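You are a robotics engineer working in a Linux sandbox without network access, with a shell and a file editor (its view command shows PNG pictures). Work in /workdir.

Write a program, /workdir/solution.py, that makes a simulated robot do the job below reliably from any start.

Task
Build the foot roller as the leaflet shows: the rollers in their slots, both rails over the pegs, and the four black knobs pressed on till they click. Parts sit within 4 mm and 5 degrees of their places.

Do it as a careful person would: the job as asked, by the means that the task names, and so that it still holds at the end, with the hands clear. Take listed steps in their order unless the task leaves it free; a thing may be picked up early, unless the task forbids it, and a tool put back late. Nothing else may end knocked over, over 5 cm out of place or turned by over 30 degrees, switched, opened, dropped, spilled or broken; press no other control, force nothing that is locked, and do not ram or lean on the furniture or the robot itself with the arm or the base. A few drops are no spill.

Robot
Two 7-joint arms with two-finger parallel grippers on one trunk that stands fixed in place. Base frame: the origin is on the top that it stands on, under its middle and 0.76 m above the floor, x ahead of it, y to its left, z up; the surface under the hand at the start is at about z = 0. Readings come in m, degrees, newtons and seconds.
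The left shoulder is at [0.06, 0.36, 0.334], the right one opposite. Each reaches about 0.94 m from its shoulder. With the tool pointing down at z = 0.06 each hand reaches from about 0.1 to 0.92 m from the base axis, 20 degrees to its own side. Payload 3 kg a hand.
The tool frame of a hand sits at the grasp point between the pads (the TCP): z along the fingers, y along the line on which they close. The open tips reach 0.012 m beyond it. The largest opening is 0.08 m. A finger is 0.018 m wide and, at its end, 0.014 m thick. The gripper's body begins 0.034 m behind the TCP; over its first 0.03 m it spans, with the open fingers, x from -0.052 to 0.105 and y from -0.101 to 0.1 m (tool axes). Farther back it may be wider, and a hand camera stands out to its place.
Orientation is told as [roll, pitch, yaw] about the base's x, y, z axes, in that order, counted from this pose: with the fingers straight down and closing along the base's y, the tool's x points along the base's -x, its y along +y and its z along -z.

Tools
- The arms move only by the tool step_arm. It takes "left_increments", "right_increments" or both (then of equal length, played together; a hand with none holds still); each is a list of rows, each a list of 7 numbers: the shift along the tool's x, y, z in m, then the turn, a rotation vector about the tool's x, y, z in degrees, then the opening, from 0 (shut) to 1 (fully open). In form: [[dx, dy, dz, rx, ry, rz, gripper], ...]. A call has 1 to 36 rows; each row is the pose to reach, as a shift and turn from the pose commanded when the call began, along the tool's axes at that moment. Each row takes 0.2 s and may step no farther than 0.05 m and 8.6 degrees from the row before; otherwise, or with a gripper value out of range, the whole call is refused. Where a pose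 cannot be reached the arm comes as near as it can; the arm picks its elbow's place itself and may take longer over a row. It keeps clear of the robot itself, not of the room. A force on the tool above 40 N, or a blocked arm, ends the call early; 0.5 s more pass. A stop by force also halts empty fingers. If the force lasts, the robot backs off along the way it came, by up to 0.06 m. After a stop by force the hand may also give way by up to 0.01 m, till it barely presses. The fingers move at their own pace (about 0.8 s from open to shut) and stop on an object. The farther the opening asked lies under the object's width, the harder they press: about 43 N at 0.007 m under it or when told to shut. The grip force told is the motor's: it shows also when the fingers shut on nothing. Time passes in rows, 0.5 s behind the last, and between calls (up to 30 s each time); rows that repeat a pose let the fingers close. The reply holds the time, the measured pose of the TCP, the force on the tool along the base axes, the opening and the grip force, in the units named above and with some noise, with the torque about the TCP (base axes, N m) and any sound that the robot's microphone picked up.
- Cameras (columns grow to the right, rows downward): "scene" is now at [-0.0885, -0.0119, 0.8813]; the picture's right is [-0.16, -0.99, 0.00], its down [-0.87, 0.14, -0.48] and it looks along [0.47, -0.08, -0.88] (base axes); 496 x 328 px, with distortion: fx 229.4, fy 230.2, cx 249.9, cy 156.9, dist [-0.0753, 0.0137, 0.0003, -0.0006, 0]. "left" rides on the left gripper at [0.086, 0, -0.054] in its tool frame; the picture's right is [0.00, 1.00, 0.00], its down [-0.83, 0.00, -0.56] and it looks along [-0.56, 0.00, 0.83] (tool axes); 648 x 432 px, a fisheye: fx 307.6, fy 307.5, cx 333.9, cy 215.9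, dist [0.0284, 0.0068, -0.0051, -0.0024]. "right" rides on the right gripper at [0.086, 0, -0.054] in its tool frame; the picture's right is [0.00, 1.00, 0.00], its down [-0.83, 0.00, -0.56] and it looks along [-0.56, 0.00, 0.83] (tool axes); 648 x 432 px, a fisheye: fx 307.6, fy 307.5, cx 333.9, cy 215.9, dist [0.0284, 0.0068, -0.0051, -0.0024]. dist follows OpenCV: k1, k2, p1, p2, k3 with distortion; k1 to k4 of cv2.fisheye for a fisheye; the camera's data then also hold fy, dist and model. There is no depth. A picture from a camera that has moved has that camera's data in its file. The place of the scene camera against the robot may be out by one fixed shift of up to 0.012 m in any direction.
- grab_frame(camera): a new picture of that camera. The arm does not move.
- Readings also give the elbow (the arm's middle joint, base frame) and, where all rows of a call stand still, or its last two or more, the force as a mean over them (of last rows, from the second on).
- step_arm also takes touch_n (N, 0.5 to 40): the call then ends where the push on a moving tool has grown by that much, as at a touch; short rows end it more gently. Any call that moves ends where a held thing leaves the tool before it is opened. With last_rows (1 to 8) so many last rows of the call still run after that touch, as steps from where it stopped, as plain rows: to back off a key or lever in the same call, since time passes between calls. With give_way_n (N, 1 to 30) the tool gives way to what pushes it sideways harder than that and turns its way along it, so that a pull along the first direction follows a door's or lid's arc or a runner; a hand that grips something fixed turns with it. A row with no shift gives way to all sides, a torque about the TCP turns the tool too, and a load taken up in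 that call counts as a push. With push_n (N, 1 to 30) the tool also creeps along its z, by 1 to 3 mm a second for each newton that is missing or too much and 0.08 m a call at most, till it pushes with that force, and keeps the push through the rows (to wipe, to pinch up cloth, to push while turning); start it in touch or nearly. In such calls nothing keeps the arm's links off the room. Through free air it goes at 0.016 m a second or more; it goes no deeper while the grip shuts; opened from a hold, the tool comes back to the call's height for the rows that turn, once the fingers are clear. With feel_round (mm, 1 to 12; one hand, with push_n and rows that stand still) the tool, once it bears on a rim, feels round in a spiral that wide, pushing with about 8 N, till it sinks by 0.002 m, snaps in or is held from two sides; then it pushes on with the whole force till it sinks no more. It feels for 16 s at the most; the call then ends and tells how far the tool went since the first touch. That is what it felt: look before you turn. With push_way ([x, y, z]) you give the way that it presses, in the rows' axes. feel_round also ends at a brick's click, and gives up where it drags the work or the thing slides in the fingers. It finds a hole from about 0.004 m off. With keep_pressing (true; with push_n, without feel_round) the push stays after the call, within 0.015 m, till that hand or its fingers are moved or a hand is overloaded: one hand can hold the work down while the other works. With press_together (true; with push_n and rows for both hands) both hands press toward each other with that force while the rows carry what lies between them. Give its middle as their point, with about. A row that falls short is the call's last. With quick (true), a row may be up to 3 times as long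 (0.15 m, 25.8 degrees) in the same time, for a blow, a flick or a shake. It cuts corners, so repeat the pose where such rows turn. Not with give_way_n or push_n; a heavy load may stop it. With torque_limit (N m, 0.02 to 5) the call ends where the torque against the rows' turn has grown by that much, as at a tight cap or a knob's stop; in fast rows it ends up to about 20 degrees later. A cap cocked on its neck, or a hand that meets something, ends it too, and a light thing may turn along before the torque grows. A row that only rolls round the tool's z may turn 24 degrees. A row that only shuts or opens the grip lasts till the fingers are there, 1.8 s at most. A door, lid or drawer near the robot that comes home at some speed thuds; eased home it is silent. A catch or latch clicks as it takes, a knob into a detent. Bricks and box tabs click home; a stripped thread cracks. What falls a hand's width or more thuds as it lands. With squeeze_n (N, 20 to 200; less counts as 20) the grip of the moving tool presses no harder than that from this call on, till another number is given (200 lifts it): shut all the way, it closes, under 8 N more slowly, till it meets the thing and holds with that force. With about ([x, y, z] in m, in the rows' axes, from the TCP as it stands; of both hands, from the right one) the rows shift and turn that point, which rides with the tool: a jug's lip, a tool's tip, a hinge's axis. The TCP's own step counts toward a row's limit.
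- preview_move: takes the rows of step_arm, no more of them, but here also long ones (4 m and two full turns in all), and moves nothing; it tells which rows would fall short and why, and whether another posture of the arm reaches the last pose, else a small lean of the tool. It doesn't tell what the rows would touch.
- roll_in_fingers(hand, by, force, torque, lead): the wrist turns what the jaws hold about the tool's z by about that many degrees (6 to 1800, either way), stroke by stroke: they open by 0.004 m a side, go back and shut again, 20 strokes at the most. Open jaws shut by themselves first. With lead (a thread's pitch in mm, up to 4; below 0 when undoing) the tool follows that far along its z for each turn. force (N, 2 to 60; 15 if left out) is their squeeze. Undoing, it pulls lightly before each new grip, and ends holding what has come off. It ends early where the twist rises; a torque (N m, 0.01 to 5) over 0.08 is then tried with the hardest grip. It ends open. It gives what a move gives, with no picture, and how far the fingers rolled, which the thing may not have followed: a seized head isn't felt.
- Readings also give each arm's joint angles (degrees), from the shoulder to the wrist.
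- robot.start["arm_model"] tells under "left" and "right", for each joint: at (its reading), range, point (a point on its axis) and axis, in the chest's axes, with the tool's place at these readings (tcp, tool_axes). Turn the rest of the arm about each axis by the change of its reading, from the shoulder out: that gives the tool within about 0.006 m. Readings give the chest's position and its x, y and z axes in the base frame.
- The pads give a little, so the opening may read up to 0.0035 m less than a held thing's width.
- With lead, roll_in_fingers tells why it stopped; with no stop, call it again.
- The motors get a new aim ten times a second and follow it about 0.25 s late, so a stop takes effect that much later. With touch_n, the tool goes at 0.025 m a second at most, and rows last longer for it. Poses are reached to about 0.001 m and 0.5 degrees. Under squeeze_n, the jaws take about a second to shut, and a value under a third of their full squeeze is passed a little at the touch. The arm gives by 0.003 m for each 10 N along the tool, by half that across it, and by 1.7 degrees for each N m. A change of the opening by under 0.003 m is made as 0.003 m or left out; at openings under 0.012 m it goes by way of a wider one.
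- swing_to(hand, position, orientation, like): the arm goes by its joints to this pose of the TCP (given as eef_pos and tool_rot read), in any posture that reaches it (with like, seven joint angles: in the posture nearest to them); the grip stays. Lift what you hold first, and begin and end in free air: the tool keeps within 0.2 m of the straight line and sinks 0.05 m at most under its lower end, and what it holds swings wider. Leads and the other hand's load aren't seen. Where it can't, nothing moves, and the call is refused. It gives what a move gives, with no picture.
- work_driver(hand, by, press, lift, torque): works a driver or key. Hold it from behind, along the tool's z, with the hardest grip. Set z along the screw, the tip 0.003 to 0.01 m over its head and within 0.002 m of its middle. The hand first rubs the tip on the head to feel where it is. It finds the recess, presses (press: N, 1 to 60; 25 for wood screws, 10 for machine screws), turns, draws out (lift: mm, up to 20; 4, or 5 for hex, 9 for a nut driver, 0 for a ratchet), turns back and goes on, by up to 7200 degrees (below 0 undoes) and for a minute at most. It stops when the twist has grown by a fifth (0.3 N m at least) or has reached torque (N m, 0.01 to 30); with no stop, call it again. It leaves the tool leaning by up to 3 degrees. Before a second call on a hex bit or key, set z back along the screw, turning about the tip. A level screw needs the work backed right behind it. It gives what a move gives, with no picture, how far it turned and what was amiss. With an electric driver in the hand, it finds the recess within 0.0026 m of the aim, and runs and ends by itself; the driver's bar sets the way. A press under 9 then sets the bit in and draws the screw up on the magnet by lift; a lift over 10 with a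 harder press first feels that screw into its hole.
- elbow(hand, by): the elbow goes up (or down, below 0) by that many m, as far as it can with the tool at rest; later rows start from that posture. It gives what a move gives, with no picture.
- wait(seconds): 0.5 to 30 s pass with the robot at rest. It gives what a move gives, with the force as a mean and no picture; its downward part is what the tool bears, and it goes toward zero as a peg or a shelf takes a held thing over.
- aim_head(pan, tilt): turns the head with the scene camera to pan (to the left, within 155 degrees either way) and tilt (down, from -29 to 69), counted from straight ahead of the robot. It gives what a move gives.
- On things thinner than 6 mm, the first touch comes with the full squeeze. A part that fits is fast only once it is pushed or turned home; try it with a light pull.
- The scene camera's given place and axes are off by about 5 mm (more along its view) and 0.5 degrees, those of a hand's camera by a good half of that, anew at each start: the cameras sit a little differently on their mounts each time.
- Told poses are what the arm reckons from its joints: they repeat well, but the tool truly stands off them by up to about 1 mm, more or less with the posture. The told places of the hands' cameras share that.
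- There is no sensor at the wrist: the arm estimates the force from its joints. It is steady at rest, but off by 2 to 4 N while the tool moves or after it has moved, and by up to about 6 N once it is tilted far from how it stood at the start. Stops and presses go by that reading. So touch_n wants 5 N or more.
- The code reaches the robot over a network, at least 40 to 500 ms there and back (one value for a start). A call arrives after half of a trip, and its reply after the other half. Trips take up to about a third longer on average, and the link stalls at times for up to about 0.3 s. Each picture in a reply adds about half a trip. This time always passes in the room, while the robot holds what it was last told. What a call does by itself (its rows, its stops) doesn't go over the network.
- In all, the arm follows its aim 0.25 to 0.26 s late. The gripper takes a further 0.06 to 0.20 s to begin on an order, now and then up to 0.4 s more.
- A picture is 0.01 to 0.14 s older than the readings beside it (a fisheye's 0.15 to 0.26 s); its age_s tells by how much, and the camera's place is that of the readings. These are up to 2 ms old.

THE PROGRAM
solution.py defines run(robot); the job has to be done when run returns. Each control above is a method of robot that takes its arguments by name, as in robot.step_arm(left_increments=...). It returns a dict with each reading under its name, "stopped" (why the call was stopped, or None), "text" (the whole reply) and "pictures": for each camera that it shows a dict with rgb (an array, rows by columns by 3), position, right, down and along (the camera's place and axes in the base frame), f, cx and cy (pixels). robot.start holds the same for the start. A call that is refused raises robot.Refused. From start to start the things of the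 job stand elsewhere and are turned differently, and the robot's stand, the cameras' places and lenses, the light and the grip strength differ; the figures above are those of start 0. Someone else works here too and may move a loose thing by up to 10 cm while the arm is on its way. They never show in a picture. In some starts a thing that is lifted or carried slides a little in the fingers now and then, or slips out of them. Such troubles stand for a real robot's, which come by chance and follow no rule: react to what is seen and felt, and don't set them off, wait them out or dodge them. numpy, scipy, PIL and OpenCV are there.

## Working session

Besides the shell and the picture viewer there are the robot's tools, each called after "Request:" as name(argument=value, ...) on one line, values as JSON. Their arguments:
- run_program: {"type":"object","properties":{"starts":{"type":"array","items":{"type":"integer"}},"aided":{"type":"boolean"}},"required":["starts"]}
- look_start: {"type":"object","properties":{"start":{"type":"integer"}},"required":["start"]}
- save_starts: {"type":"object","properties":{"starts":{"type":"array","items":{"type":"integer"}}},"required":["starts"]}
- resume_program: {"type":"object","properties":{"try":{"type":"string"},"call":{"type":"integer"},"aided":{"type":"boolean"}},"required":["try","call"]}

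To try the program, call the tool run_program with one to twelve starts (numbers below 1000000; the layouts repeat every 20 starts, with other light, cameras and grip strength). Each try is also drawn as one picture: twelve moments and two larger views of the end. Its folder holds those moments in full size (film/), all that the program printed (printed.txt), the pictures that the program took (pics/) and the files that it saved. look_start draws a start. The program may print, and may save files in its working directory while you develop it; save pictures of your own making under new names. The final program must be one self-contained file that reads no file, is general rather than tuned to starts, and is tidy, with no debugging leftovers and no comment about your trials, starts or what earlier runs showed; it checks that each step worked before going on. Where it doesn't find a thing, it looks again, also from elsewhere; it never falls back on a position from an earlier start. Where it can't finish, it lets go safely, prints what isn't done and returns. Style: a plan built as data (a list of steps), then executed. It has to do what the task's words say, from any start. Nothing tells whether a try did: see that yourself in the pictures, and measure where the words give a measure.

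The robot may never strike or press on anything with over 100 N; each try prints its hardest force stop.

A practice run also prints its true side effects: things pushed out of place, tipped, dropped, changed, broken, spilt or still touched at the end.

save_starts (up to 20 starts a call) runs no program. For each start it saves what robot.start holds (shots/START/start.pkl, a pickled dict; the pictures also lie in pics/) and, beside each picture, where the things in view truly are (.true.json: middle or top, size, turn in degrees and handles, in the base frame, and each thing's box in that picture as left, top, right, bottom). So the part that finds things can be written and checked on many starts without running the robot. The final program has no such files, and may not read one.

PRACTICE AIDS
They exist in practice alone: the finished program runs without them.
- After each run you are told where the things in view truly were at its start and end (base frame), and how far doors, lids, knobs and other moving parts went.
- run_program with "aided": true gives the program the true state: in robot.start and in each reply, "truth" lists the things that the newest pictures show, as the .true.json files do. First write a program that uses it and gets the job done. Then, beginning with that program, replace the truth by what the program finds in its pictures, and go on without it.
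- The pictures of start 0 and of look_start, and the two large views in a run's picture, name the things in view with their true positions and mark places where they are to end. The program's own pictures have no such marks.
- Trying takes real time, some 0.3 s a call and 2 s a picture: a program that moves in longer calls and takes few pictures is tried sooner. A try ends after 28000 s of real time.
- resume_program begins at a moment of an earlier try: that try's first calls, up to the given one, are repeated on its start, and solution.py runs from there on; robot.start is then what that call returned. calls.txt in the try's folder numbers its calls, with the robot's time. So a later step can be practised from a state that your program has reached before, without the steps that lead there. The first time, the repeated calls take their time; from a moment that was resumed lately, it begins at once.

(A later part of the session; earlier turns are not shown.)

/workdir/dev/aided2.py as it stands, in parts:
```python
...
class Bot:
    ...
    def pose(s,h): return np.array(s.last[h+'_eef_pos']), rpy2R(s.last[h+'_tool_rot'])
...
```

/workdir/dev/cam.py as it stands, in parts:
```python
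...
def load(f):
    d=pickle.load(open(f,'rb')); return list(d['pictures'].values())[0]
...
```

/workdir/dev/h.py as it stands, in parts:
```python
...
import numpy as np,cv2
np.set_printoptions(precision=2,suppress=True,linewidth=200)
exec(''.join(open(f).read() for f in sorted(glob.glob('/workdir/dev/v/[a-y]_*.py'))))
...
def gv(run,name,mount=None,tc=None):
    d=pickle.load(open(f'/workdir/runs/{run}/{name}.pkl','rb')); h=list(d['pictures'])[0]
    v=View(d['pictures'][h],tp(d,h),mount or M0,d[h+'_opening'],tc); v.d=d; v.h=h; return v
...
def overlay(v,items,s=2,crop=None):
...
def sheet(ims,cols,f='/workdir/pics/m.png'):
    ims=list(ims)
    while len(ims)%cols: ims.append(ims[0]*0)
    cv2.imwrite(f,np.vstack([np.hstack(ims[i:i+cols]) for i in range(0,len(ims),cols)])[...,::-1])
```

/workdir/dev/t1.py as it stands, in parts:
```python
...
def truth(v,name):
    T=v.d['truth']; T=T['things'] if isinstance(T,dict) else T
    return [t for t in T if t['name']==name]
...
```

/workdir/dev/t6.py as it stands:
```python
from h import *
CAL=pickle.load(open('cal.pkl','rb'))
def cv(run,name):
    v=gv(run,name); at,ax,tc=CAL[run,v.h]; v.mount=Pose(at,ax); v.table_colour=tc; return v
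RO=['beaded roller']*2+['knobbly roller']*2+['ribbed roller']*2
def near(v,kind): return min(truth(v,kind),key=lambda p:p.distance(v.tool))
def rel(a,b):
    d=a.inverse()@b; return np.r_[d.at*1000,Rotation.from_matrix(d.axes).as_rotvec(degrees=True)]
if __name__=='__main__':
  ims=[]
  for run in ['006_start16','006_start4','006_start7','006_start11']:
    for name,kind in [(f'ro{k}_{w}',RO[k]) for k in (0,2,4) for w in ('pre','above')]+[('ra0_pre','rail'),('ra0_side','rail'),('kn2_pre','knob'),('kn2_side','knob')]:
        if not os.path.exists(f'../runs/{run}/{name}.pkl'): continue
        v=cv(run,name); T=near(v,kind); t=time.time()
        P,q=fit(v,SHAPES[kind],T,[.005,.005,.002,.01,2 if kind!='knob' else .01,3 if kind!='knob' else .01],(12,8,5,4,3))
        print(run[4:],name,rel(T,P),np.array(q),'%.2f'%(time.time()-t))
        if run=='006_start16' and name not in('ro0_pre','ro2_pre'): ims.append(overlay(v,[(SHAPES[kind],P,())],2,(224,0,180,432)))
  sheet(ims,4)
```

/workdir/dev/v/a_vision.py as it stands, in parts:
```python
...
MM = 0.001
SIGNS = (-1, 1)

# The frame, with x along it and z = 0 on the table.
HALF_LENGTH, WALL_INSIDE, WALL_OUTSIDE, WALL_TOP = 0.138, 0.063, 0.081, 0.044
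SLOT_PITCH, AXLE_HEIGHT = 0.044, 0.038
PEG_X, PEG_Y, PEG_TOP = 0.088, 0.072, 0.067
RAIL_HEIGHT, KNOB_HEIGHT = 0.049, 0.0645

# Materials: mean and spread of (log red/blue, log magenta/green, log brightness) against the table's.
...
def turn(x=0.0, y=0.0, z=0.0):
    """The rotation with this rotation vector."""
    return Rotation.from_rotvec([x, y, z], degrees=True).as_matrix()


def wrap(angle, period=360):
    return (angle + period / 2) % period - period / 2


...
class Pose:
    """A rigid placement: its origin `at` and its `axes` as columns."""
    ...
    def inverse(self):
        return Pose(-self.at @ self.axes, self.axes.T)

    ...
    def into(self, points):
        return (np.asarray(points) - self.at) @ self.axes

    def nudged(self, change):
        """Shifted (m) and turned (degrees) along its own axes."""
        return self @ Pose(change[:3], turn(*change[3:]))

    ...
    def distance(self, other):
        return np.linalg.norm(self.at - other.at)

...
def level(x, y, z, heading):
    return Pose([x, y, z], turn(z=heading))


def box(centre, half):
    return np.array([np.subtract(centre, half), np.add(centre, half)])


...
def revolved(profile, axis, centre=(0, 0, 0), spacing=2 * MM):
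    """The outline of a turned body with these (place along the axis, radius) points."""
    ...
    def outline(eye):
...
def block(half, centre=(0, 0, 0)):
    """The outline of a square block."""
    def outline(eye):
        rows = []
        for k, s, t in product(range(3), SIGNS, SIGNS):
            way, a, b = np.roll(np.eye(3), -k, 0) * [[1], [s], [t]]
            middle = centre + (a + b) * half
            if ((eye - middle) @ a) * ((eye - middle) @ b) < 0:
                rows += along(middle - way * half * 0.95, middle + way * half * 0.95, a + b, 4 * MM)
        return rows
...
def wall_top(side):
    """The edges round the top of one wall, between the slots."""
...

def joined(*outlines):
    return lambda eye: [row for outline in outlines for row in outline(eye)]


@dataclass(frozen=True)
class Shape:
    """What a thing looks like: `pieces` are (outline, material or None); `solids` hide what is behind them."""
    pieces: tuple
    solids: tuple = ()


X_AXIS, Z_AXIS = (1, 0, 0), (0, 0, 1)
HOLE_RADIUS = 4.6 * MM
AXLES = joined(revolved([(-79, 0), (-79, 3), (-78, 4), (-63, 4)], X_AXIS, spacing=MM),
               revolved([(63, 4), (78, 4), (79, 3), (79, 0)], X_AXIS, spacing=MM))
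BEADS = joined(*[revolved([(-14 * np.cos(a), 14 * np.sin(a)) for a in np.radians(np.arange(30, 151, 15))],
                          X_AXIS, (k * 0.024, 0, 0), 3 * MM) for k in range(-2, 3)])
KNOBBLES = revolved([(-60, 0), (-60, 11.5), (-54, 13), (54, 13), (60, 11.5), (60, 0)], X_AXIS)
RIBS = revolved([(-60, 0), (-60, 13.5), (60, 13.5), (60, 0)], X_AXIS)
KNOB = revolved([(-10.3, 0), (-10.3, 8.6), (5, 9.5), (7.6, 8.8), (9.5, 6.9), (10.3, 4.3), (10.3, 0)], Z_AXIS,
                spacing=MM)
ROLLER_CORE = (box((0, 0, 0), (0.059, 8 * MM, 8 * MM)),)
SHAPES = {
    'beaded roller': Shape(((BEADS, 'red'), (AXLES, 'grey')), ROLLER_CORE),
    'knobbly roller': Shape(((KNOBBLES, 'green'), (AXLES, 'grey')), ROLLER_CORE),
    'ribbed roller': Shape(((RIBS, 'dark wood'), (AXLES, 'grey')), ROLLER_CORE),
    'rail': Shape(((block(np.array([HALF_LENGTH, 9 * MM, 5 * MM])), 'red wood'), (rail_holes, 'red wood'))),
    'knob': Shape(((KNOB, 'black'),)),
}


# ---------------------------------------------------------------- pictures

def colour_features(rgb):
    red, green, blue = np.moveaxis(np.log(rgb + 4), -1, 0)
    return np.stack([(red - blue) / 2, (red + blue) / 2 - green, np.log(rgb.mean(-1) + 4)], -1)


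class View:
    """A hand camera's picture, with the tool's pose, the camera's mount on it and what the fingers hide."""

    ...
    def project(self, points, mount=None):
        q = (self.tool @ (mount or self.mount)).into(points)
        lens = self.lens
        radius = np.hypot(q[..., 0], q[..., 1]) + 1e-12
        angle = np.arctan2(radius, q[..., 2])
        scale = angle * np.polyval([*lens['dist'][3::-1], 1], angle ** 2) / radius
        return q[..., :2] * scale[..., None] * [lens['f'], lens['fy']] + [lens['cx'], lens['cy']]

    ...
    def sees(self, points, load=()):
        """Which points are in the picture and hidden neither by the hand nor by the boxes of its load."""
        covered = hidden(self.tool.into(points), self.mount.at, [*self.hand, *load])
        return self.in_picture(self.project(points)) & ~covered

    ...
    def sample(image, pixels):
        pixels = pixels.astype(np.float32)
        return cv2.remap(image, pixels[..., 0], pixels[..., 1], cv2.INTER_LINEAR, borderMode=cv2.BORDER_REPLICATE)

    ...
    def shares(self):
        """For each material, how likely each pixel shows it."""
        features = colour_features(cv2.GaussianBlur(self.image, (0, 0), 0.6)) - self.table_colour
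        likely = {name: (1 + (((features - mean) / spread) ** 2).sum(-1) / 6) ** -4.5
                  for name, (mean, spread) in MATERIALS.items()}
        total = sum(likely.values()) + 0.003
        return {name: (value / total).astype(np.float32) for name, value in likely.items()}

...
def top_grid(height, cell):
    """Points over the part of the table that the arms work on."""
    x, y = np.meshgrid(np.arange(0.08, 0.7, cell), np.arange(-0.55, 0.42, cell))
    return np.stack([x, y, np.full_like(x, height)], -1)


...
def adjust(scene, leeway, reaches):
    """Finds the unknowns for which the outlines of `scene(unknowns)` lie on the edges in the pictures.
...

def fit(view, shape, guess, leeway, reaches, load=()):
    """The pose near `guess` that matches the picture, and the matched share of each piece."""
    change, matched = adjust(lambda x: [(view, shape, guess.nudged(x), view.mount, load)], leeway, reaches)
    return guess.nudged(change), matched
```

View /workdir/pics/m.png

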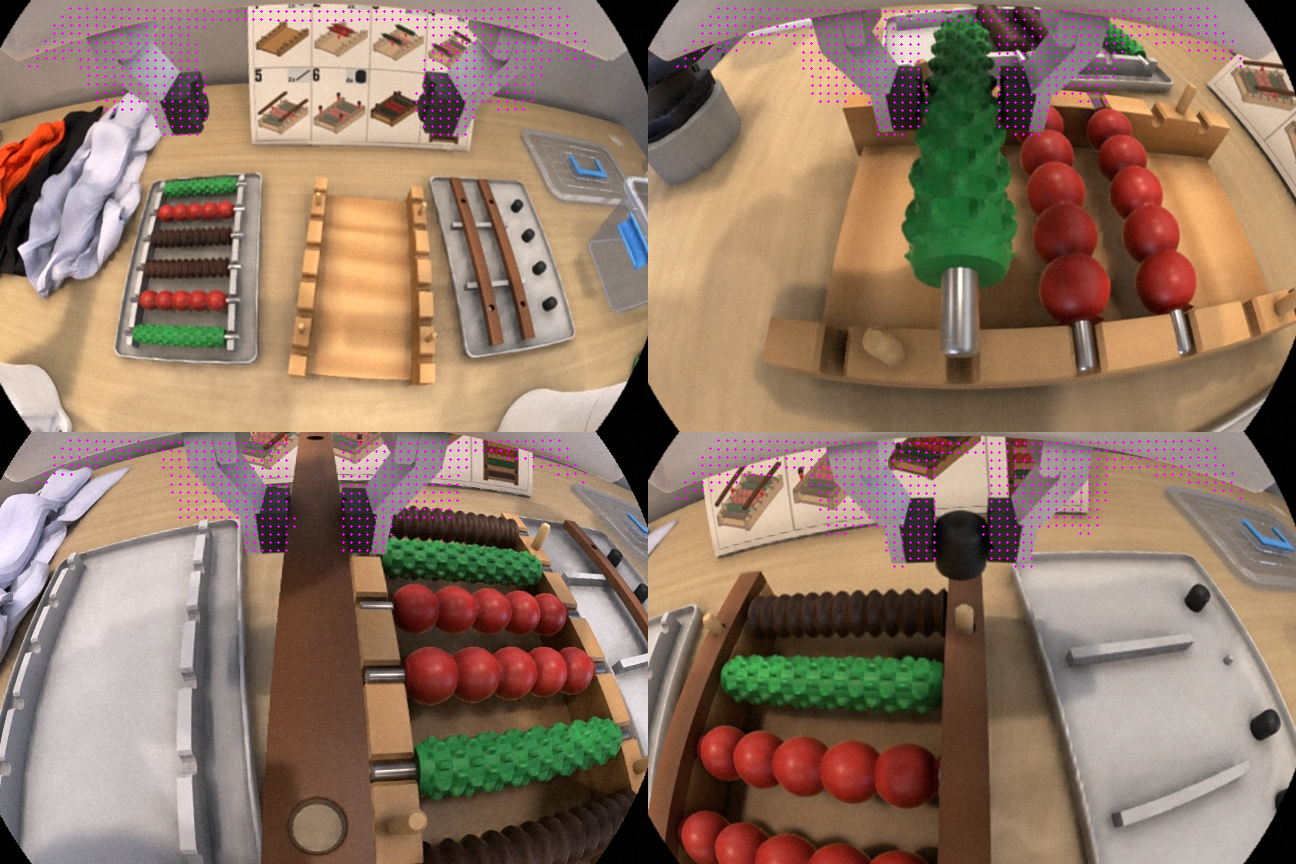

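```bash
cd /workdir/dev; cat > v/b_search.py <<'E'
def search(view, materials, half, height, count, cell=3 * MM):
    """Level poses at which a patch of these materials and this half size stands out, the likeliest first."""
    points = top_grid(height, cell)
    seen = view.sees(points).astype(np.float32)
    share = view.sample(sum(view.shares[name] for name in materials), view.project(points)) * seen
    reach = int((np.hypot(*half) + 0.03) / cell)
    offsets = np.moveaxis(np.mgrid[-reach:reach + 1, -reach:reach + 1][::-1], 0, -1) * cell
    headings = np.arange(-90, 90, np.degrees(6 * MM / half[0]))
    scores = []
    for heading in headings:
        beyond = (abs(offsets @ turn(z=heading)[:2, :2]) - half).max(-1)
        inside, around = beyond < -2 * MM, (beyond > 5 * MM) & (beyond < 0.016)
        kernel = (inside / inside.sum() - around / around.sum()).astype(np.float32)
        scores.append(cv2.filter2D(share, -1, kernel, borderType=cv2.BORDER_CONSTANT))
    score, turned = np.max(scores, 0), np.argmax(scores, 0)
    poses = []
    while len(poses) < count and score.max() > 0.15:
        best = np.unravel_index(score.argmax(), score.shape)
        poses.append(level(*points[best], headings[turned[best]]))
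        poses[-1].score = score.max()
        score[(abs(poses[-1].into(points)[..., :2]) < np.minimum(half, 0.03) + 0.01).all(-1)] = 0
    return poses
E
cat > t10.py <<'E'
from t6 import *
K={'beaded roller':(['red'],(.06,.013),.021),'knobbly roller':(['green'],(.06,.013),.021),'ribbed roller':(['dark wood'],(.06,.013),.021),'rail':(['red wood'],(.138,.009),.024),'knob':(['black'],(.011,.011),.014),
'frame':(['wood','shaded wood','red wood','dark wood','red','green','black'],(.138,.081),.03)}
for run in sorted(os.listdir('../runs')):
    if run[:3] not in ('006','007'): continue
    for name in (['over'] if run[:3]=='006' else ['left_over','right_over']):
        v=cv(run,name); t=time.time(); out=[]
        for k,(m,half,z) in K.items():
            C=search(v,m,half,z,8 if k=='knob' else 4); T=truth(v,k); s=''
            for c in C:
                tt=min(T,key=lambda p:np.linalg.norm((p.at-c.at)[:2])); d=np.linalg.norm((tt.at-c.at)[:2])*1000
                s+=' %d'%(c.score*100)+('(%d,%d)'%(d,abs(wrap(tt.heading-c.heading,180))) if k!='knob' else '(%d)'%d) if d<25 else ' %dx'%(c.score*100)
            out.append(k[:3]+s)
        print(run[9:],name[0],' | '.join(out),'%.1f'%(time.time()-t))
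E
OMP_NUM_THREADS=1 python t10.py
```

```text
11 o bea 97(6,2) 97(5,2) 62x 59x | kno 97(5,2) 84(3,3) 62x 61x | rib 85(6,3) 81(5,2) 52x 51x | rai 91(3,0) 91(2,0) 75x 75x | kno 89(5) 87(7) 86(5) 86(7) 75x 70x 66x 62x | fra 79(6,1) 59x 58x 57x 1.4
16 o bea 98(3,1) 97(4,3) 60x 60x | kno 97(3,1) 84(5,1) 61x 60x | rib 80(4,3) 79(2,1) 48x 48x | rai 91(1,0) 90(1,0) 75x 74x | kno 92(4) 89(4) 89(2) 88(2) 72x 61x 57x 56x | fra 81(2,0) 59x 58x 55x 1.4
4 o bea 98(4,1) 98(5,1) 60x 60x | kno 96(4,1) 82(5,1) 62x 60x | rib 84(5,1) 75(5,1) 52x 50x | rai 82(2,0) 81(2,0) 69x 67x | kno 87(6) 86(4) 81(6) 80(3) 68x 66x 61x 58x | fra 62x 58(15,0) 49x 48x 1.4
7 o bea 98(5,2) 97(7,2) 63x 59x | kno 96(4,2) 86(4,2) 62x 60x | rib 85(6,2) 74(5,2) 52x 51x | rai 86(1,0) 86(1,0) 71x 71x | kno 88(5) 88(3) 85(5) 84(5) 84x 72x 71x 70x | fra 78(2,0) 60x 55x 53x 1.4
0 l bea 98(6,1) 97(4,1) 61x 61x | kno 94(5,1) 88(5,1) 62x 61x | rib 85(6,1) 84(7,4) 52x 52x | rai 91(1,0) 89(1,0) 74x 73x | kno 92(0) 92(2) 89(3) 87(3) 79x 76x 69x 67x | fra 80(5,1) 59x 58x 55x 1.4
0 r bea 98(6,1) 97(4,1) 61x 61x | kno 95(5,1) 88(5,1) 62x 61x | rib 85(6,4) 83(7,4) 52x 52x | rai 91(1,0) 90(1,0) 74x 73x | kno 88(6) 88(3) 88(2) 86(6) 78x 78x 77x 74x | fra 81(5,1) 61x 59x 54x 1.5
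101 l bea 97(5,1) 97(5,1) 61x 61x | kno 95(5,1) 83(4,4) 63x 61x | rib 83(5,1) 78(5,4) 51x 50x | rai 90(1,1) 89(2,1) 74x 73x | kno 94(5) 91(3) 89(6) 88(6) 75x 69x 68x 62x | fra 81(2,1) 63x 60x 56x 1.4
101 r bea 98(5,1) 97(5,1) 61x 59x | kno 95(5,1) 82(3,1) 61x 60x | rib 81(5,1) 77(5,4) 48x 48x | rai 90(1,1) 89(2,1) 75x 74x | kno 89(1) 87(4) 86(2) 85(2) 76x 75x 64x 61x | fra 81(2,1) 65x 59x 56x 1.4
102 l bea 98(2,1) 98(4,1) 61x 59x | kno 96(4,1) 84(4,1) 61x 60x | rib 86(4,1) 83(2,1) 52x 51x | rai 90(2,0) 90(3,0) 75x 74x | kno 92(2) 86(3) 86(5) 83(2) 76x 72x 70x 66x | fra 76(2,0) 59x 54x 52x 1.5
102 r bea 98(5,1) 98(5,1) 60x 59x | kno 96(4,1) 82(4,1) 63x 59x | rib 86(6,1) 82(5,1) 50x 50x | rai 90(0,0) 89(0,0) 74x 73x | kno 89(6) 86(5) 85(6) 85(5) 76x 74x 73x 66x | fra 76(2,0) 62x 55x 53x 1.5
103 l bea 98(4,0) 98(4,0) 63x 61x | kno 97(4,0) 85(4,0) 63x 62x | rib 87(4,0) 86(4,0) 55x 52x | rai 87(1,0) 84(1,0) 73x 71x | kno 91(1) 90(3) 88(3) 87(3) 78x 71x 70x 63x | fra 72(6,0) 60x 53x 51x 1.5
103 r bea 98(4,0) 97(4,0) 62x 61x | kno 97(4,0) 85(4,0) 63x 62x | rib 85(4,0) 82(2,0) 52x 52x | rai 88(1,0) 87(1,0) 72x 72x | kno 94(3) 92(3) 90(5) 88(3) 76x 75x 74x 68x | fra 75(3,0) 61x 53x 51x 1.5
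105 l bea 98(2,1) 97(4,1) 60x 60x | kno 96(2,1) 85(4,1) 62x 60x | rib 85(4,1) 81(3,1) 52x 51x | rai 87(1,0) 85(3,1) 72x 71x | kno 90(1) 90(0) 86(0) 86(3) 76x 73x 71x 70x | fra 77(5,0) 59x 55x 55x 1.5
105 r bea 98(5,1) 98(4,1) 62x 60x | kno 96(5,1) 86(4,1) 62x 61x | rib 84(6,1) 82(6,1) 51x 50x | rai 86(2,0) 86(2,1) 72x 72x | kno 91(3) 90(1) 89(4) 87(6) 76x 71x 66x 65x | fra 79(5,0) 61x 58x 54x 1.5
106 l bea 98(4,2) 97(2,2) 60x 60x | kno 96(2,2) 91(4,2) 63x 60x | rib 87(3,2) 85(3,2) 54x 52x | rai 89(1,0) 88(0,0) 73x 72x | kno 92(1) 91(3) 90x 90(1) 87(4) 78x 69x 61x | fra 74(14,0) 57x 56x 47x 1.5
106 r bea 98(7,2) 97(5,2) 61x 60x | kno 96(5,2) 91(7,2) 62x 61x | rib 86(6,2) 84(6,2) 53x 50x | rai 90(1,0) 90(3,0) 74x 74x | kno 89(5) 89(4) 85(3) 84(6) 73x 72x 70x 69x | fra 73(23,0) 64(18,0) 59x 45x 1.4
```

```bash
cd /workdir/dev; cat > t11.py <<'E'
from t6 import *
ims=[]
for run,name in [('006_start4','over'),('007_start106','right_over'),('007_start103','right_over')]:
    v=cv(run,name); P=top_grid(.03,.0015); px=v.project(P)
    im=np.clip(v.sample(v.image,px)*1.2,0,255)
    sh=v.sample(sum(v.shares[n] for n in ['wood','shaded wood','red wood','dark wood','red','green','black']),px)
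    ims+=[np.ascontiguousarray(x.transpose(1,0,2)[::-1,::-1]).astype(np.uint8) for x in (im,np.dstack([sh*255]*3))]
sheet(ims,2)
E
OMP_NUM_THREADS=1 python t11.py
```

```text
(no output)
```

View /workdir/pics/m.png

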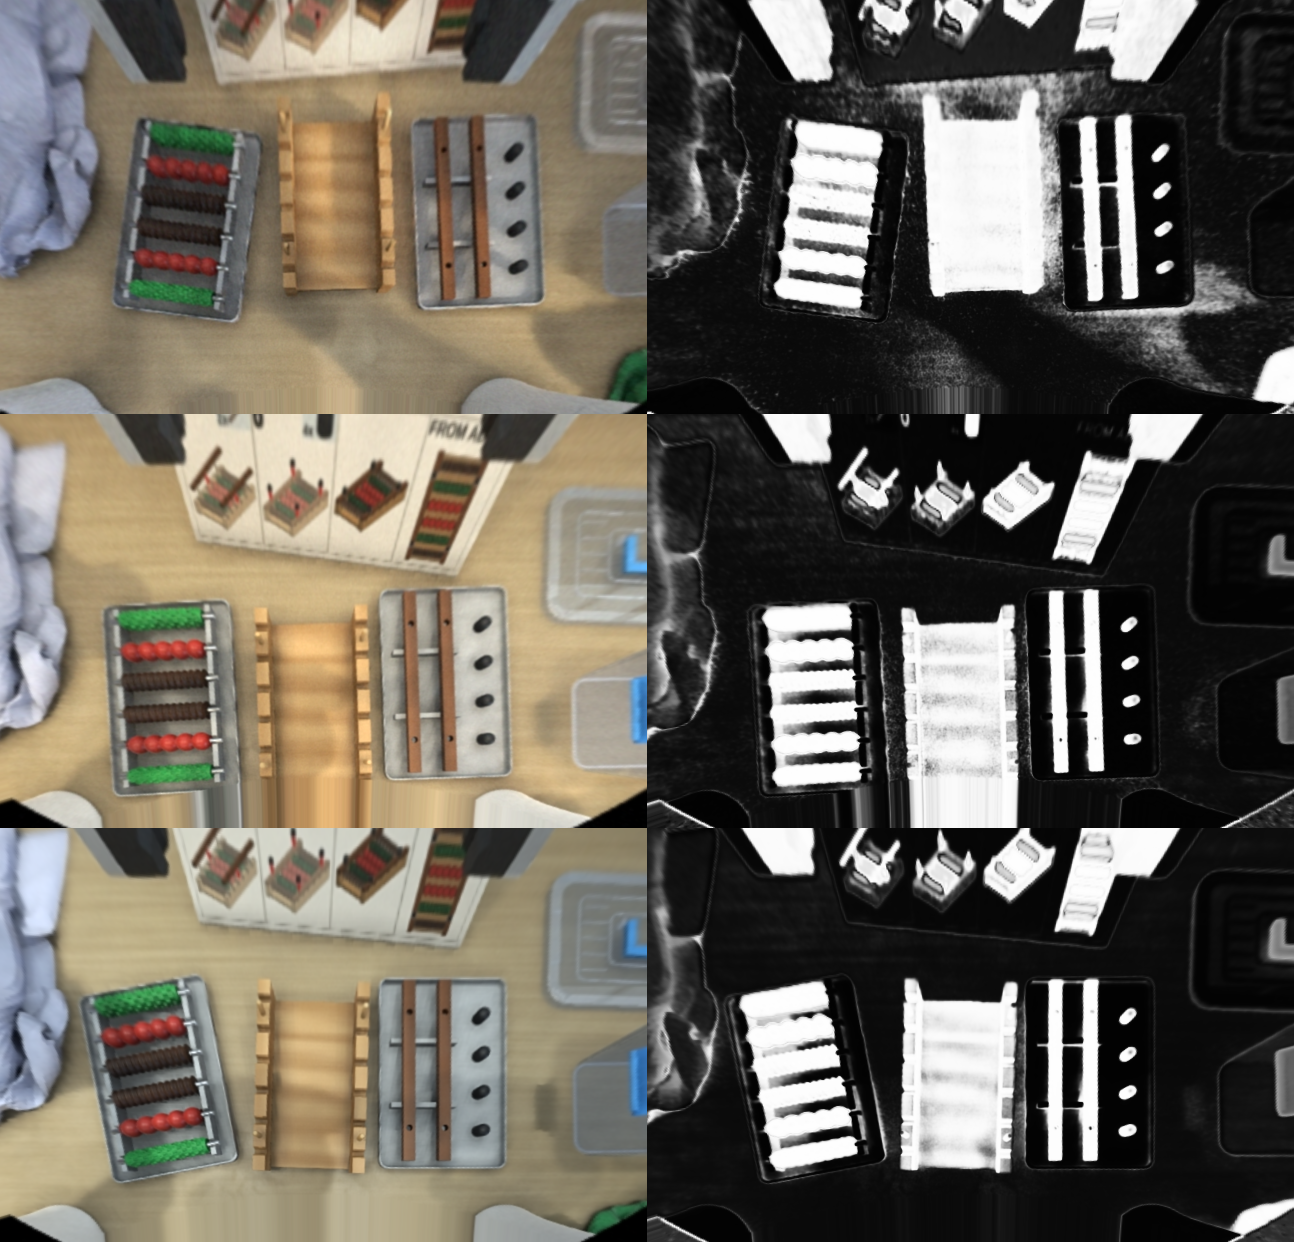

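```bash
cd /workdir/dev; python - <<'E'
import json,numpy as np
for s in range(20):
    T=[t for c in ['scene','left','right'] for t in json.load(open(f'../shots/{s}/pics/000_{c}.true.json'))['things']]
    K=sorted({tuple(t['centre'][:2]) for t in T if t['name']=='press knob'})
    B={t['name']:t for t in T if 'box' in t['name']}
    b=[t for n,t in B.items() if 'size' in t]
    print(s,K[0],K[-1],len(K),'R%.2f'%np.hypot(K[0][0]-.06,K[0][1]+.36),[(t['name'][6:],t['centre'],t['size'],t['yaw']) for t in b if 'lid' not in t['name']],[(t['centre']) for n,t in B.items() if 'left latch' in n])
E
tail -3 ../runs/006_start16/calls.txt | cut -c1-200; cat ../solution.py | tail -40; tail -30 ../runs/008_start0/printed.txt | cut -c1-220
```

```text
0 (0.242, -0.309) (0.421, -0.319) 4 R0.19 [] [[0.287, -0.427, 0.119]]
1 (0.278, -0.302) (0.457, -0.314) 4 R0.23 [] [[0.337, -0.427, 0.119]]
2 (0.302, -0.322) (0.481, -0.31) 4 R0.24 [] [[0.337, -0.427, 0.119]]
3 (0.25, -0.313) (0.43, -0.313) 4 R0.20 [] [[0.287, -0.427, 0.119]]
4 (0.307, -0.373) (0.487, -0.365) 4 R0.25 [] [[0.337, -0.477, 0.119]]
5 (0.236, -0.316) (0.416, -0.32) 4 R0.18 [] [[0.287, -0.427, 0.119]]
6 (0.213, -0.322) (0.392, -0.316) 4 R0.16 [] []
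7 (0.206, -0.315) (0.386, -0.318) 4 R0.15 [] [[0.237, -0.427, 0.119]]
8 (0.25, -0.313) (0.43, -0.313) 4 R0.20 [] [[0.287, -0.427, 0.119]]
9 (0.25, -0.313) (0.43, -0.313) 4 R0.20 [] [[0.287, -0.427, 0.119]]
10 (0.25, -0.313) (0.43, -0.313) 4 R0.20 [] [[0.287, -0.427, 0.119]]
11 (0.267, -0.402) (0.444, -0.371) 4 R0.21 [] [[0.337, -0.477, 0.119]]
12 (0.25, -0.313) (0.43, -0.313) 4 R0.20 [] [[0.287, -0.427, 0.119]]
13 (0.24, -0.32) (0.42, -0.312) 4 R0.18 [] [[0.287, -0.427, 0.119]]
14 (0.211, -0.322) (0.39, -0.313) 4 R0.16 [] [[0.237, -0.427, 0.119]]
15 (0.27, -0.363) (0.449, -0.35) 4 R0.21 [] [[0.337, -0.477, 0.119]]
16 (0.25, -0.413) (0.43, -0.413) 4 R0.20 [] [[0.287, -0.527, 0.119]]
17 (0.252, -0.362) (0.432, -0.372) 4 R0.19 [('e box', [0.34, -0.65, 0.08], [0.326, 0.202, 0.16], -89.0)] [[0.337, -0.477, 0.119]]
18 (0.264, -0.315) (0.444, -0.313) 4 R0.21 [] [[0.287, -0.427, 0.119]]
19 (0.288, -0.313) (0.467, -0.304) 4 R0.23 [] [[0.337, -0.427, 0.119]]
197 320.9 s grab_frame
198 323.7 s step_arm
199 326.2 s step_arm
    def move(s,h,p,rpy,g=None,step=0.04,hold=0,**kw):
        s.last=s.r.step_arm(**{h+'_increments':s.rows(h,p,rpy,g,step,hold)},**kw)
        s.show(h,p); return s.last
    def show(s,h,p=None):
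        L=s.last
        print(h,'t',L['t'],'want',None if p is None else np.round(p,4),'got',L[h+'_eef_pos'],L[h+'_tool_rot'],'F',L[h+'_wrist_force'],'T',L[h+'_wrist_torque'],'op',L[h+'_opening'],L[h+'_grip_force'],'J',L[h+'_joint angles'],'stop',L['stopped'],list(L.get('pictures',{})))
    def snap(s,c,name):
        r=s.r.grab_frame(camera=c)
        pickle.dump({**s.last,**r},open(f'{name}.pkl','wb')); print('SNAP',name); return r
def things(r,name): 
    T=r['truth']
    if isinstance(T,dict): T=T['things']
    return [t for t in T if t['name']==name]
PARK={'left':[0.42,0.52,0.38],'right':[0.42,-0.52,0.38]}
def run(robot):
    b=Bot(robot); b.show=lambda *a:None
    for h in ('left','right'):
        p,_=b.pose(h); b.move(h,[p[0],p[1],0.36],[0,0,0]); b.move(h,PARK[h],[0,0,0])
    b.move('left',[0.4,0.2,0.3],[0,0,0]); b.move('left',[0.33,-0.12,0.15],[0,0,-120])
    for park,like in (([0.42,-0.52,0.38],None),([0.45,-0.42,0.55],0),([0.42,-0.36,0.6],[0,-30,0,110,0,100,0]),([0.42,-0.45,0.5],[15,-25,-25,125,-10,85,0])):
        if like:
            try: b.last=robot.swing_to(hand='right',position=park,orientation=[0,0,0],like=like)
            except robot.Refused as e: print(e)
        else: b.move('right',park,[0,0,0])
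        if like==0: b.last=robot.elbow(hand='right',by=0.2)
        print('PARK',park,b.last['right_eef_pos'],b.last['right_joint angles'],b.last['right_elbow'])
        for x,y in ((0.19,-0.315),(0.206,-0.315),(0.252,-0.362),(0.25,-0.413),(0.31,-0.413)):
          line=[]
          for t in (0,8,14):
            out=''
            for yaw in (-90,-105,-120,-135,-150,-165):
                p0,Ra=b.pose('left'); Rb=rpy2R([0,0,yaw])@Rot.from_rotvec([0,-np.radians(t),0]).as_matrix()
                rv=Rot.from_matrix(Ra.T@Rb).as_rotvec(degrees=True)
                rows=[[*map(float,Ra.T@(np.array(p)-p0)),*map(float,rv),0.5] for p in ([x,y,0.09],[x,y,0.06],[x,y,0.022])]
                r=robot.preview_move(left_increments=rows); k=[k for k in r if 'fall short' in k]
                s='' if not k else str(r[k[0]]).split('(')[0]
                out+='X' if '3' in s else '6' if '2' in s else '9' if '1' in s else '.'
            line.append(out)
          print((x,y),line)
    print(Rb[:,2])
PARK [0.42, -0.52, 0.38] [0.4202, -0.5199, 0.3803] [-8.5, -30.0, -13.5, 140.3, -7.2, 69.1, -18.1] [-0.0301, -0.3659, 0.6479]
(0.19, -0.315) ['XXXXXX', 'XXXXXX', 'XXXXXX']
(0.206, -0.315) ['XXXXXX', 'XXX...', 'XX....']
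(0.252, -0.362) ['XXX...', 'XX....', 'XX....']
(0.25, -0.413) ['XXX999', 'XXX...', 'XX....']
(0.31, -0.413) ['XXXXXX', '....XX', '....XX']
PARK [0.45, -0.42, 0.55] [0.4506, -0.4201, 0.5495] [-3.8, -27.2, -3.5, 113.9, -1.7, 93.5, -7.0] [-0.011, -0.3602, 0.6531]
(0.19, -0.315) ['XXXXXX', 'XXXXXX', 'XXXXXX']
(0.206, -0.315) ['XXXXXX', 'XXX...', 'XX....']
(0.252, -0.362) ['XXX...', 'XX....', 'XX....']
(0.25, -0.413) ['XXX...', 'XXX...', 'XX....']
(0.31, -0.413) ['XXXXXX', '....XX', '....XX']
PARK [0.42, -0.36, 0.6] [0.4202, -0.3602, 0.6005] [-0.1, -30.3, 0.1, 108.6, -0.1, 101.5, 0.2] [-0.0281, -0.3599, 0.6491]
(0.19, -0.315) ['XXXXXX', 'XXXXXX', 'XXXXXX']
(0.206, -0.315) ['XXXXXX', 'XXX...', 'XX....']
(0.252, -0.362) ['XX....', 'XX....', 'XX....']
(0.25, -0.413) ['XXX...', 'XXX...', 'XX....']
(0.31, -0.413) ['XXXXXX', '....XX', '....XX']
PARK [0.42, -0.45, 0.5] [0.4201, -0.4499, 0.4999] [7.9, -35.0, -15.7, 126.0, -8.8, 87.9, -4.6] [-0.052, -0.3981, 0.638]
(0.19, -0.315) ['XXXXXX', 'XXXXXX', 'XXXXXX']
(0.206, -0.315) ['XXXXXX', 'XXX...', 'XX....']
(0.252, -0.362) ['XX....', 'XX....', 'XX....']
(0.25, -0.413) ['XXX...', 'XXX...', 'XX....']
(0.31, -0.413) ['XXXXXX', '....XX', '....XX']
[-0.23367861 -0.06261399 -0.97029573]
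```

```bash
cd /workdir/dev; cp v/a_vision.py a_vision_old.py; rm v/b_search.py; python - <<'E'
s=open('v/a_vision.py').read()
a=s.index("def joined("); b=s.index("# ---------------------------------------------------------------- pictures")
s=s[:a]+'''def joined(*outlines):
    return lambda eye: [row for outline in outlines for row in outline(eye)]


# ---------------------------------------------------------------- the things

@dataclass(frozen=True)
class Shape:
    """What a thing looks like: `pieces` are (outline, material or None); `solids` hide what is behind them."""
    pieces: tuple
    solids: tuple = ()


@dataclass(frozen=True, eq=False)
class Kind:
    """A kind of part and how it is handled."""
    name: str
    shape: Shape
    half: tuple             # half its body's length, width and height
    stored: float           # the height of its middle in the tray
    hand: str               # the arm that takes it where both can
    heading: float          # the hand's best heading for taking it
    grip_height: float      # how far over its middle the pads hold it
    opening: float          # the opening that clears it and spares its neighbours
    lead_in: float          # how far over its seat it first meets the frame
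    look_aside: float = 0   # how far outwards it is held while the frame is looked at
    press: float = 0        # the force that clicks it home

    @property
    def material(self):
        return self.shape.pieces[0][1]

    @property
    def is_round(self):
        return self.half[0] == self.half[1]

    def solid(self, pose, margin):
        return box(pose.at, abs(pose.axes) @ self.half + margin)


def roller(name, body, material):
    axles = joined(revolved([(-79, 0), (-79, 3), (-78, 4), (-63, 4)], X_AXIS, spacing=MM),
                   revolved([(63, 4), (78, 4), (79, 3), (79, 0)], X_AXIS, spacing=MM))
    shape = Shape(((body, material), (axles, 'grey')), (box((0, 0, 0), (0.059, 8 * MM, 8 * MM)),))
    return Kind(name, shape, half=(0.06, 0.014, 0.014), stored=0.021, hand='right', heading=90,
                grip_height=4 * MM, opening=0.035, lead_in=0.01)


BEAD = [(-14 * np.cos(angle), 14 * np.sin(angle)) for angle in np.radians(np.arange(30, 151, 15))]
BEADED = roller('beaded roller', joined(*[revolved(BEAD, X_AXIS, (k * 0.024, 0, 0), 3 * MM) for k in range(-2, 3)]),
                'red')
KNOBBLY = roller('knobbly roller',
                 revolved([(-60, 0), (-60, 11.5), (-54, 13), (54, 13), (60, 11.5), (60, 0)], X_AXIS), 'green')
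RIBBED = roller('ribbed roller', revolved([(-60, 0), (-60, 13.5), (60, 13.5), (60, 0)], X_AXIS), 'dark wood')
RAIL = Kind('rail', Shape(((block(RAIL_HALF), 'red wood'), (rail_holes, 'red wood'))),
            half=RAIL_HALF, stored=0.021, hand='left', heading=0,
            grip_height=7.5 * MM, opening=0.034, lead_in=0.023, look_aside=0.03)
KNOB_PROFILE = [(-10.3, 0), (-10.3, 8.6), (5, 9.5), (7.6, 8.8), (9.5, 6.9), (10.3, 4.3), (10.3, 0)]
KNOB = Kind('knob', Shape(((revolved(KNOB_PROFILE, Z_AXIS, spacing=MM), 'black'),)),
            half=(9.5 * MM, 9.5 * MM, 0.0103), stored=0.0143, hand='left', heading=-90,
            grip_height=7.5 * MM, opening=0.036, lead_in=0.013, press=28)


def frame_shape(fitted):
    """What the frame looks like once the parts of these steps are on it."""
    def taken(x, y, kind):
        return any(step.kind is kind and np.allclose(step.seat.at[:2], (x, y)) for step in fitted)

    pieces, pegs = [(frame_body, None)], []
    solids = [step.kind.solid(step.seat, -MM) for step in fitted]
    for side in SIGNS:
        y = side * PEG_Y
        rail_on = taken(0, y, RAIL)
        pieces.append((block(RAIL_HALF, (0, y, RAIL_HEIGHT)), 'red wood') if rail_on else (wall_top(side), None))
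        solids.append(box((0, y, 0.02), (HALF_LENGTH - MM, 8 * MM, 0.0215)))
        pegs += [revolved([(55 if rail_on else 45, 4), (63, 4), (67, 2.5), (67, 0)], Z_AXIS, (x, y, 0), MM)
                 for x in (-PEG_X, PEG_X) if not taken(x, y, KNOB)]
    return Shape((*pieces, (joined(*pegs), None)), tuple(solids))


'''+s[b:]
s=s.replace("SIGNS = (-1, 1)\n","SIGNS = (-1, 1)\nX_AXIS, Z_AXIS = (1, 0, 0), (0, 0, 1)\n")
s=s.replace("PEG_X, PEG_Y, PEG_TOP = 0.088, 0.072, 0.067\nRAIL_HEIGHT, KNOB_HEIGHT = 0.049, 0.0645\n","PEG_X, PEG_Y = 0.088, 0.072\nRAIL_HALF, RAIL_HEIGHT, HOLE_RADIUS = (HALF_LENGTH, 9 * MM, 5 * MM), 0.049, 4.6 * MM\nKNOB_HEIGHT = 0.0645\n")
s=s.replace("def nudged(self, change):\n        \"\"\"Shifted (m) and turned (degrees) along its own axes.\"\"\"\n        return self @ Pose(change[:3], turn(*change[3:]))",
 "def nudged(self, x=0.0, y=0.0, z=0.0, roll=0.0, pitch=0.0, yaw=0.0):\n        \"\"\"Shifted and turned along its own axes.\"\"\"\n        return self @ Pose((x, y, z), turn(roll, pitch, yaw))")
a=s.index("def fit(view")
s=s[:a]+'''def fit(views, shape, guesses, leeway, reaches, load=()):
    """The pose near one of the guesses that matches the pictures best, and how well it does (0 to 1)."""
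    results = []
    for guess in guesses:
        change, matched = adjust(lambda x: [(view, shape, guess.nudged(*x), view.mount, load) for view in views],
                                 leeway, reaches)
        results.append((guess.nudged(*change), np.mean(matched)))
    return max(results, key=lambda result: result[1], default=(None, 0.0))


def search(view, materials, half, height, count, cell=3 * MM):
    """Level poses at which a patch of these materials and this half size stands out, the likeliest first."""
    points = top_grid(height, cell)
    share = view.sample(sum(view.shares[name] for name in materials), view.project(points)) * view.sees(points)
    reach = int((np.hypot(*half) + 0.03) / cell)
    offsets = np.moveaxis(np.mgrid[-reach:reach + 1, -reach:reach + 1][::-1], 0, -1) * cell
    headings = [0] if half[0] == half[1] else np.arange(-90, 90, np.degrees(6 * MM / half[0]))
    scores = []
    for heading in headings:
        beyond = (abs(offsets @ turn(z=heading)[:2, :2]) - half).max(-1)
        inside, around = beyond < -2 * MM, (beyond > 5 * MM) & (beyond < 0.016)
        kernel = inside / inside.sum() - around / around.sum()
        scores.append(cv2.filter2D(share, -1, kernel, borderType=cv2.BORDER_CONSTANT))
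    score, turned = np.max(scores, 0), np.argmax(scores, 0)
    poses = []
    while len(poses) < count and score.max() > 0.25:
        best = np.unravel_index(score.argmax(), score.shape)
        poses.append(level(*points[best], headings[turned[best]]))
        score[(abs(poses[-1].into(points)[..., :2]) < np.add(half, 0.01)).all(-1)] = 0
    return poses
'''
open('v/a_vision.py','w').write(s)
E
cat > t6.py <<'E'
from h import *
from collections import namedtuple
CAL=pickle.load(open('cal.pkl','rb'))
def cv(run,name):
    v=gv(run,name); at,ax,tc=CAL[run,v.h]; v.mount=Pose(at,ax); v.table_colour=tc; return v
RO=[BEADED]*2+[KNOBBLY]*2+[RIBBED]*2
St=namedtuple('St','kind seat')
STEPS=[St(k,level(s*SLOT_PITCH,0,AXLE_HEIGHT,90)) for k,s in zip(RO,(-.5,.5,-1.5,1.5,-2.5,2.5))]+[St(RAIL,level(0,s*PEG_Y,RAIL_HEIGHT,0)) for s in (1,-1)]+[St(KNOB,level(a*PEG_X,b*PEG_Y,KNOB_HEIGHT,0)) for a in SIGNS for b in SIGNS]
def near(v,kind): return min(truth(v,kind.name),key=lambda p:p.distance(v.tool))
def done(v):
    F=truth(v,'frame')[0]
    return [s for s in STEPS if any(p.distance(F@s.seat)<.005 for p in truth(v,s.kind.name))]
def rel(a,b):
    d=a.inverse()@b; return np.r_[d.at*1000,Rotation.from_matrix(d.axes).as_rotvec(degrees=True)]
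if __name__=='__main__':
  ims=[]
  for run in ['006_start16','006_start4','006_start7','006_start11']:
    for name,kind in [(f'ro{k}_{w}',RO[k]) for k in (0,2,4) for w in ('hover','above')]+[('ra0_hover',RAIL),('ra0_side',RAIL),('ra1_side',RAIL),('kn2_hover',KNOB),('kn2_pre',KNOB),('kn2_side',KNOB),('kn3_side',KNOB)]:
        if not os.path.exists(f'../runs/{run}/{name}.pkl'): continue
        v=cv(run,name); T=near(v,kind); t=time.time()
        if T.distance(v.tool)>.12: continue
        P,q=fit([v],kind.shape,[T],[.005,.005,.002 if kind is not KNOB else .0005,.01,2 if kind is not KNOB else .01,3 if kind is not KNOB else .01],(12,8,5,4,3))
        s=''
        if name[-4:] in ('bove','side'):
            F=truth(v,'frame')[0]; S=frame_shape(done(v)); load=[kind.solid(v.tool.inverse()@P,1.5*MM)]
            F2,q2=fit([v],S,[F],[.005,.005,.001,.3,.3,2],(12,8,5,3,2),load); s='F %s %.2f'%(rel(F,F2),q2)
            if run=='006_start16' and name in('ro4_above','ra1_side','kn2_side','kn3_side'): ims.append(overlay(v,[(kind.shape,P,()),(S,F2,load)],1.25))
        print(run[4:],name,rel(T,P)[[0,1,2,4,5]],'%.2f'%q,s,'%.2f'%(time.time()-t))
  sheet(ims,2)
E
sed -i 's/precision=2/precision=1/' h.py; OMP_NUM_THREADS=1 python t6.py
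```

```text
start16 ro0_hover [ 0.1  1.2  0.8 -0.2  0.1] 0.75  0.17
start16 ro0_above [ 0.5 -0.4  0.3 -0.5 -1.3] 0.67 F [ 0.8 -0.6  0.5 -0.  -0.1  0.1] 0.92 0.23
start16 ro2_hover [ 0.1  0.1 -1.3  0.8  0.1] 0.73  0.14
start16 ro2_above [ 0.6 -0.6 -1.8 -2.8 -0.1] 0.58 F [ 0.4 -0.8 -0.3  0.  -0.   0.1] 0.90 0.19
start16 ro4_hover [-0.   0.7 -2.8  1.6  0. ] 0.61  0.14
start16 ro4_above [ 0.6 -0.2  0.8 -0.7 -1.1] 0.70 F [ 0.3 -0.6 -0.1  0.1 -0.   0.1] 0.85 0.21
start16 ra0_hover [-0.1 -0.4  0.4  0.2  0.2] 1.00  0.12
start16 ra0_side [-0.3  0.5  0.9  0.3  0.2] 0.91 F [-0.  -1.2 -0.  -0.  -0.2  0.1] 0.89 0.17
start16 ra1_side [-0.  -0.6 -0.1 -0.   0.4] 0.90 F [ 0.   0.4  0.4  0.2 -0.1 -0.3] 0.83 0.19
start16 kn2_hover [-0.5 -0.5 -0.3  0.   0. ] 1.00  0.12
start16 kn2_pre [-0.2 -0.5 -0.5 -0.   0. ] 1.00  0.13
start16 kn2_side [ 0.2  0.9 -0.8  0.   0. ] 1.00 F [-0.1 -0.6 -0.  -0.1  0.  -0.3] 0.83 0.19
start16 kn3_side [ 1.1 -0.7 -0.3 -0.   0. ] 0.68 F [ 0.2 -0.2 -0.3 -0.1 -0.1 -0. ] 0.81 0.18
start4 ro0_hover [-0.  -0.7  0.7  0.1 -0.6] 0.82  0.16
start4 ro0_above [-0.5  0.4  0.1  1.  -1. ] 0.57 F [ 0.7 -0.1  0.5  0.   0.  -0.1] 0.88 0.23
start4 ro2_hover [ 0.5 -0.  -1.  -0.9 -0.6] 0.71  0.14
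start4 ro2_above [-1.5  0.8 -2.5  2.6 -0.1] 0.61 F [ 0.1  0.3  0.2  0.2 -0.  -0.1] 0.87 0.19
start4 ro4_hover [ 1.3 -0.3 -2.6 -1.8 -0.5] 0.77  0.14
start4 ro4_above [-1.5  0.6 -0.9  2.5 -0.3] 0.57 F [ 0.7  0.2 -0.4  0.3 -0.  -0.1] 0.88 0.19
start4 ra0_hover [-0.4 -0.2 -0.7  0.5  0.5] 0.91  0.12
start4 ra0_side [-0.9  0.6 -1.1  0.6 -0. ] 0.92 F [-0.6 -0.2 -0.7  0.  -0.1 -0.1] 0.89 0.17
start4 ra1_side [-0.8  0.1 -1.4  0.5  0.1] 0.91 F [-1.   0.8 -0.   0.2  0.1  0.1] 0.84 0.17
start4 kn2_hover [ 0.1 -0.1 -0.3 -0.   0. ] 1.00  0.12
start4 kn2_pre [-0.2 -0.1 -0.5 -0.   0. ] 1.00  0.12
start4 kn2_side [ 0.1 -1.  -0.5  0.   0. ] 0.93 F [ 0.1  0.1  0.2 -0.3 -0.  -0.3] 0.85 0.17
start4 kn3_side [ 0.9 -1.2  0.5 -0.  -0. ] 0.49 F [-0.2  0.  -0.2 -0.1  0.1 -0.5] 0.76 0.16
start7 ro0_hover [-0.8 -0.2  0.8  0.1 -0.1] 0.83  0.17
start7 ro0_above [ 0.3 -0.3 -0.9 -0.2 -1.4] 0.65 F [-0.4  0.   0.1  0.1 -0.1  0.3] 0.92 0.22
start7 ro2_hover [-0.6  0.3 -0.9  1.4 -0.2] 0.72  0.14
start7 ro2_above [-0.4  0.1 -1.   0.2  0. ] 0.76 F [ 0.2 -0.1  0.1  0.1 -0.1  0.3] 0.89 0.19
start7 ro4_hover [-1.1  0.2 -2.   1.9  0.5] 0.72  0.14
start7 ro4_above [ 0.5 -0.2  1.1 -0.1  1.1] 0.86 F [0.5 0.2 0.2 0.3 0.  0.3] 0.83 0.19
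start7 ra0_hover [ 0.5 -0.5 -0.1  0.  -0. ] 1.00  0.13
start7 ra0_side [-0.4 -0.2  0.9 -0.1  0.2] 0.96 F [ 0.2 -0.7 -0.2  0.1 -0.2  0.5] 0.94 0.19
start7 ra1_side [-0.3 -0.7  0.7  0.1 -0.1] 0.96 F [-0.4 -0.3  0.8  0.2  0.   0.2] 0.81 0.19
start7 kn2_hover [-0.5  0.1 -0.3 -0.   0. ] 1.00  0.13
start7 kn2_pre [ 0.2  0.1 -0.5 -0.   0. ] 0.98  0.14
start7 kn2_side [-0.7  0.7 -0.7 -0.   0. ] 0.94 F [ 0.  -0.1  0.7  0.1 -0.1  0.4] 0.89 0.19
start7 kn3_side [ 0.1 -0.6 -0.5  0.   0. ] 0.86 F [ 0.9  0.9  0.1 -0.  -0.  -0.1] 0.86 0.20
start11 ro0_hover [-0.  -0.8  0.7  0.1  0.5] 0.79  0.19
start11 ro0_above [-1.1  0.3 -0.3  0.2  0.4] 0.45 F [-0.4 -0.3 -0.1  0.   0.1  0.2] 0.89 0.26
start11 ro2_hover [-0.   0.1 -0.9 -0.4  0.4] 0.76  0.17
start11 ro2_above [-0.5  0.1 -1.5  1.7 -0.5] 0.50 F [ 0.3  0.3 -0.2 -0.  -0.   0.2] 0.89 0.23
start11 ro4_hover [ 0.2  0.4 -2.7 -1.7  0.4] 0.72  0.17
start11 ro4_above [ 0.5  0.   0.9 -0.3  0.2] 0.62 F [-0.3  0.3  0.1  0.   0.   0.2] 0.92 0.22
start11 ra0_hover [-0.  -1.   0.   0.2  0.4] 0.95  0.15
start11 ra0_side [ 0.2 -0.6  0.2  0.2  0.7] 0.90 F [ 1.7  0.1 -0.3  0.2 -0.2  0.8] 0.94 0.20
start11 ra1_side [-0.1 -0.  -1.3  0.8  0. ] 0.62 F [-0.7  0.1  0.2  0.2  0.   0.1] 0.79 0.21
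```

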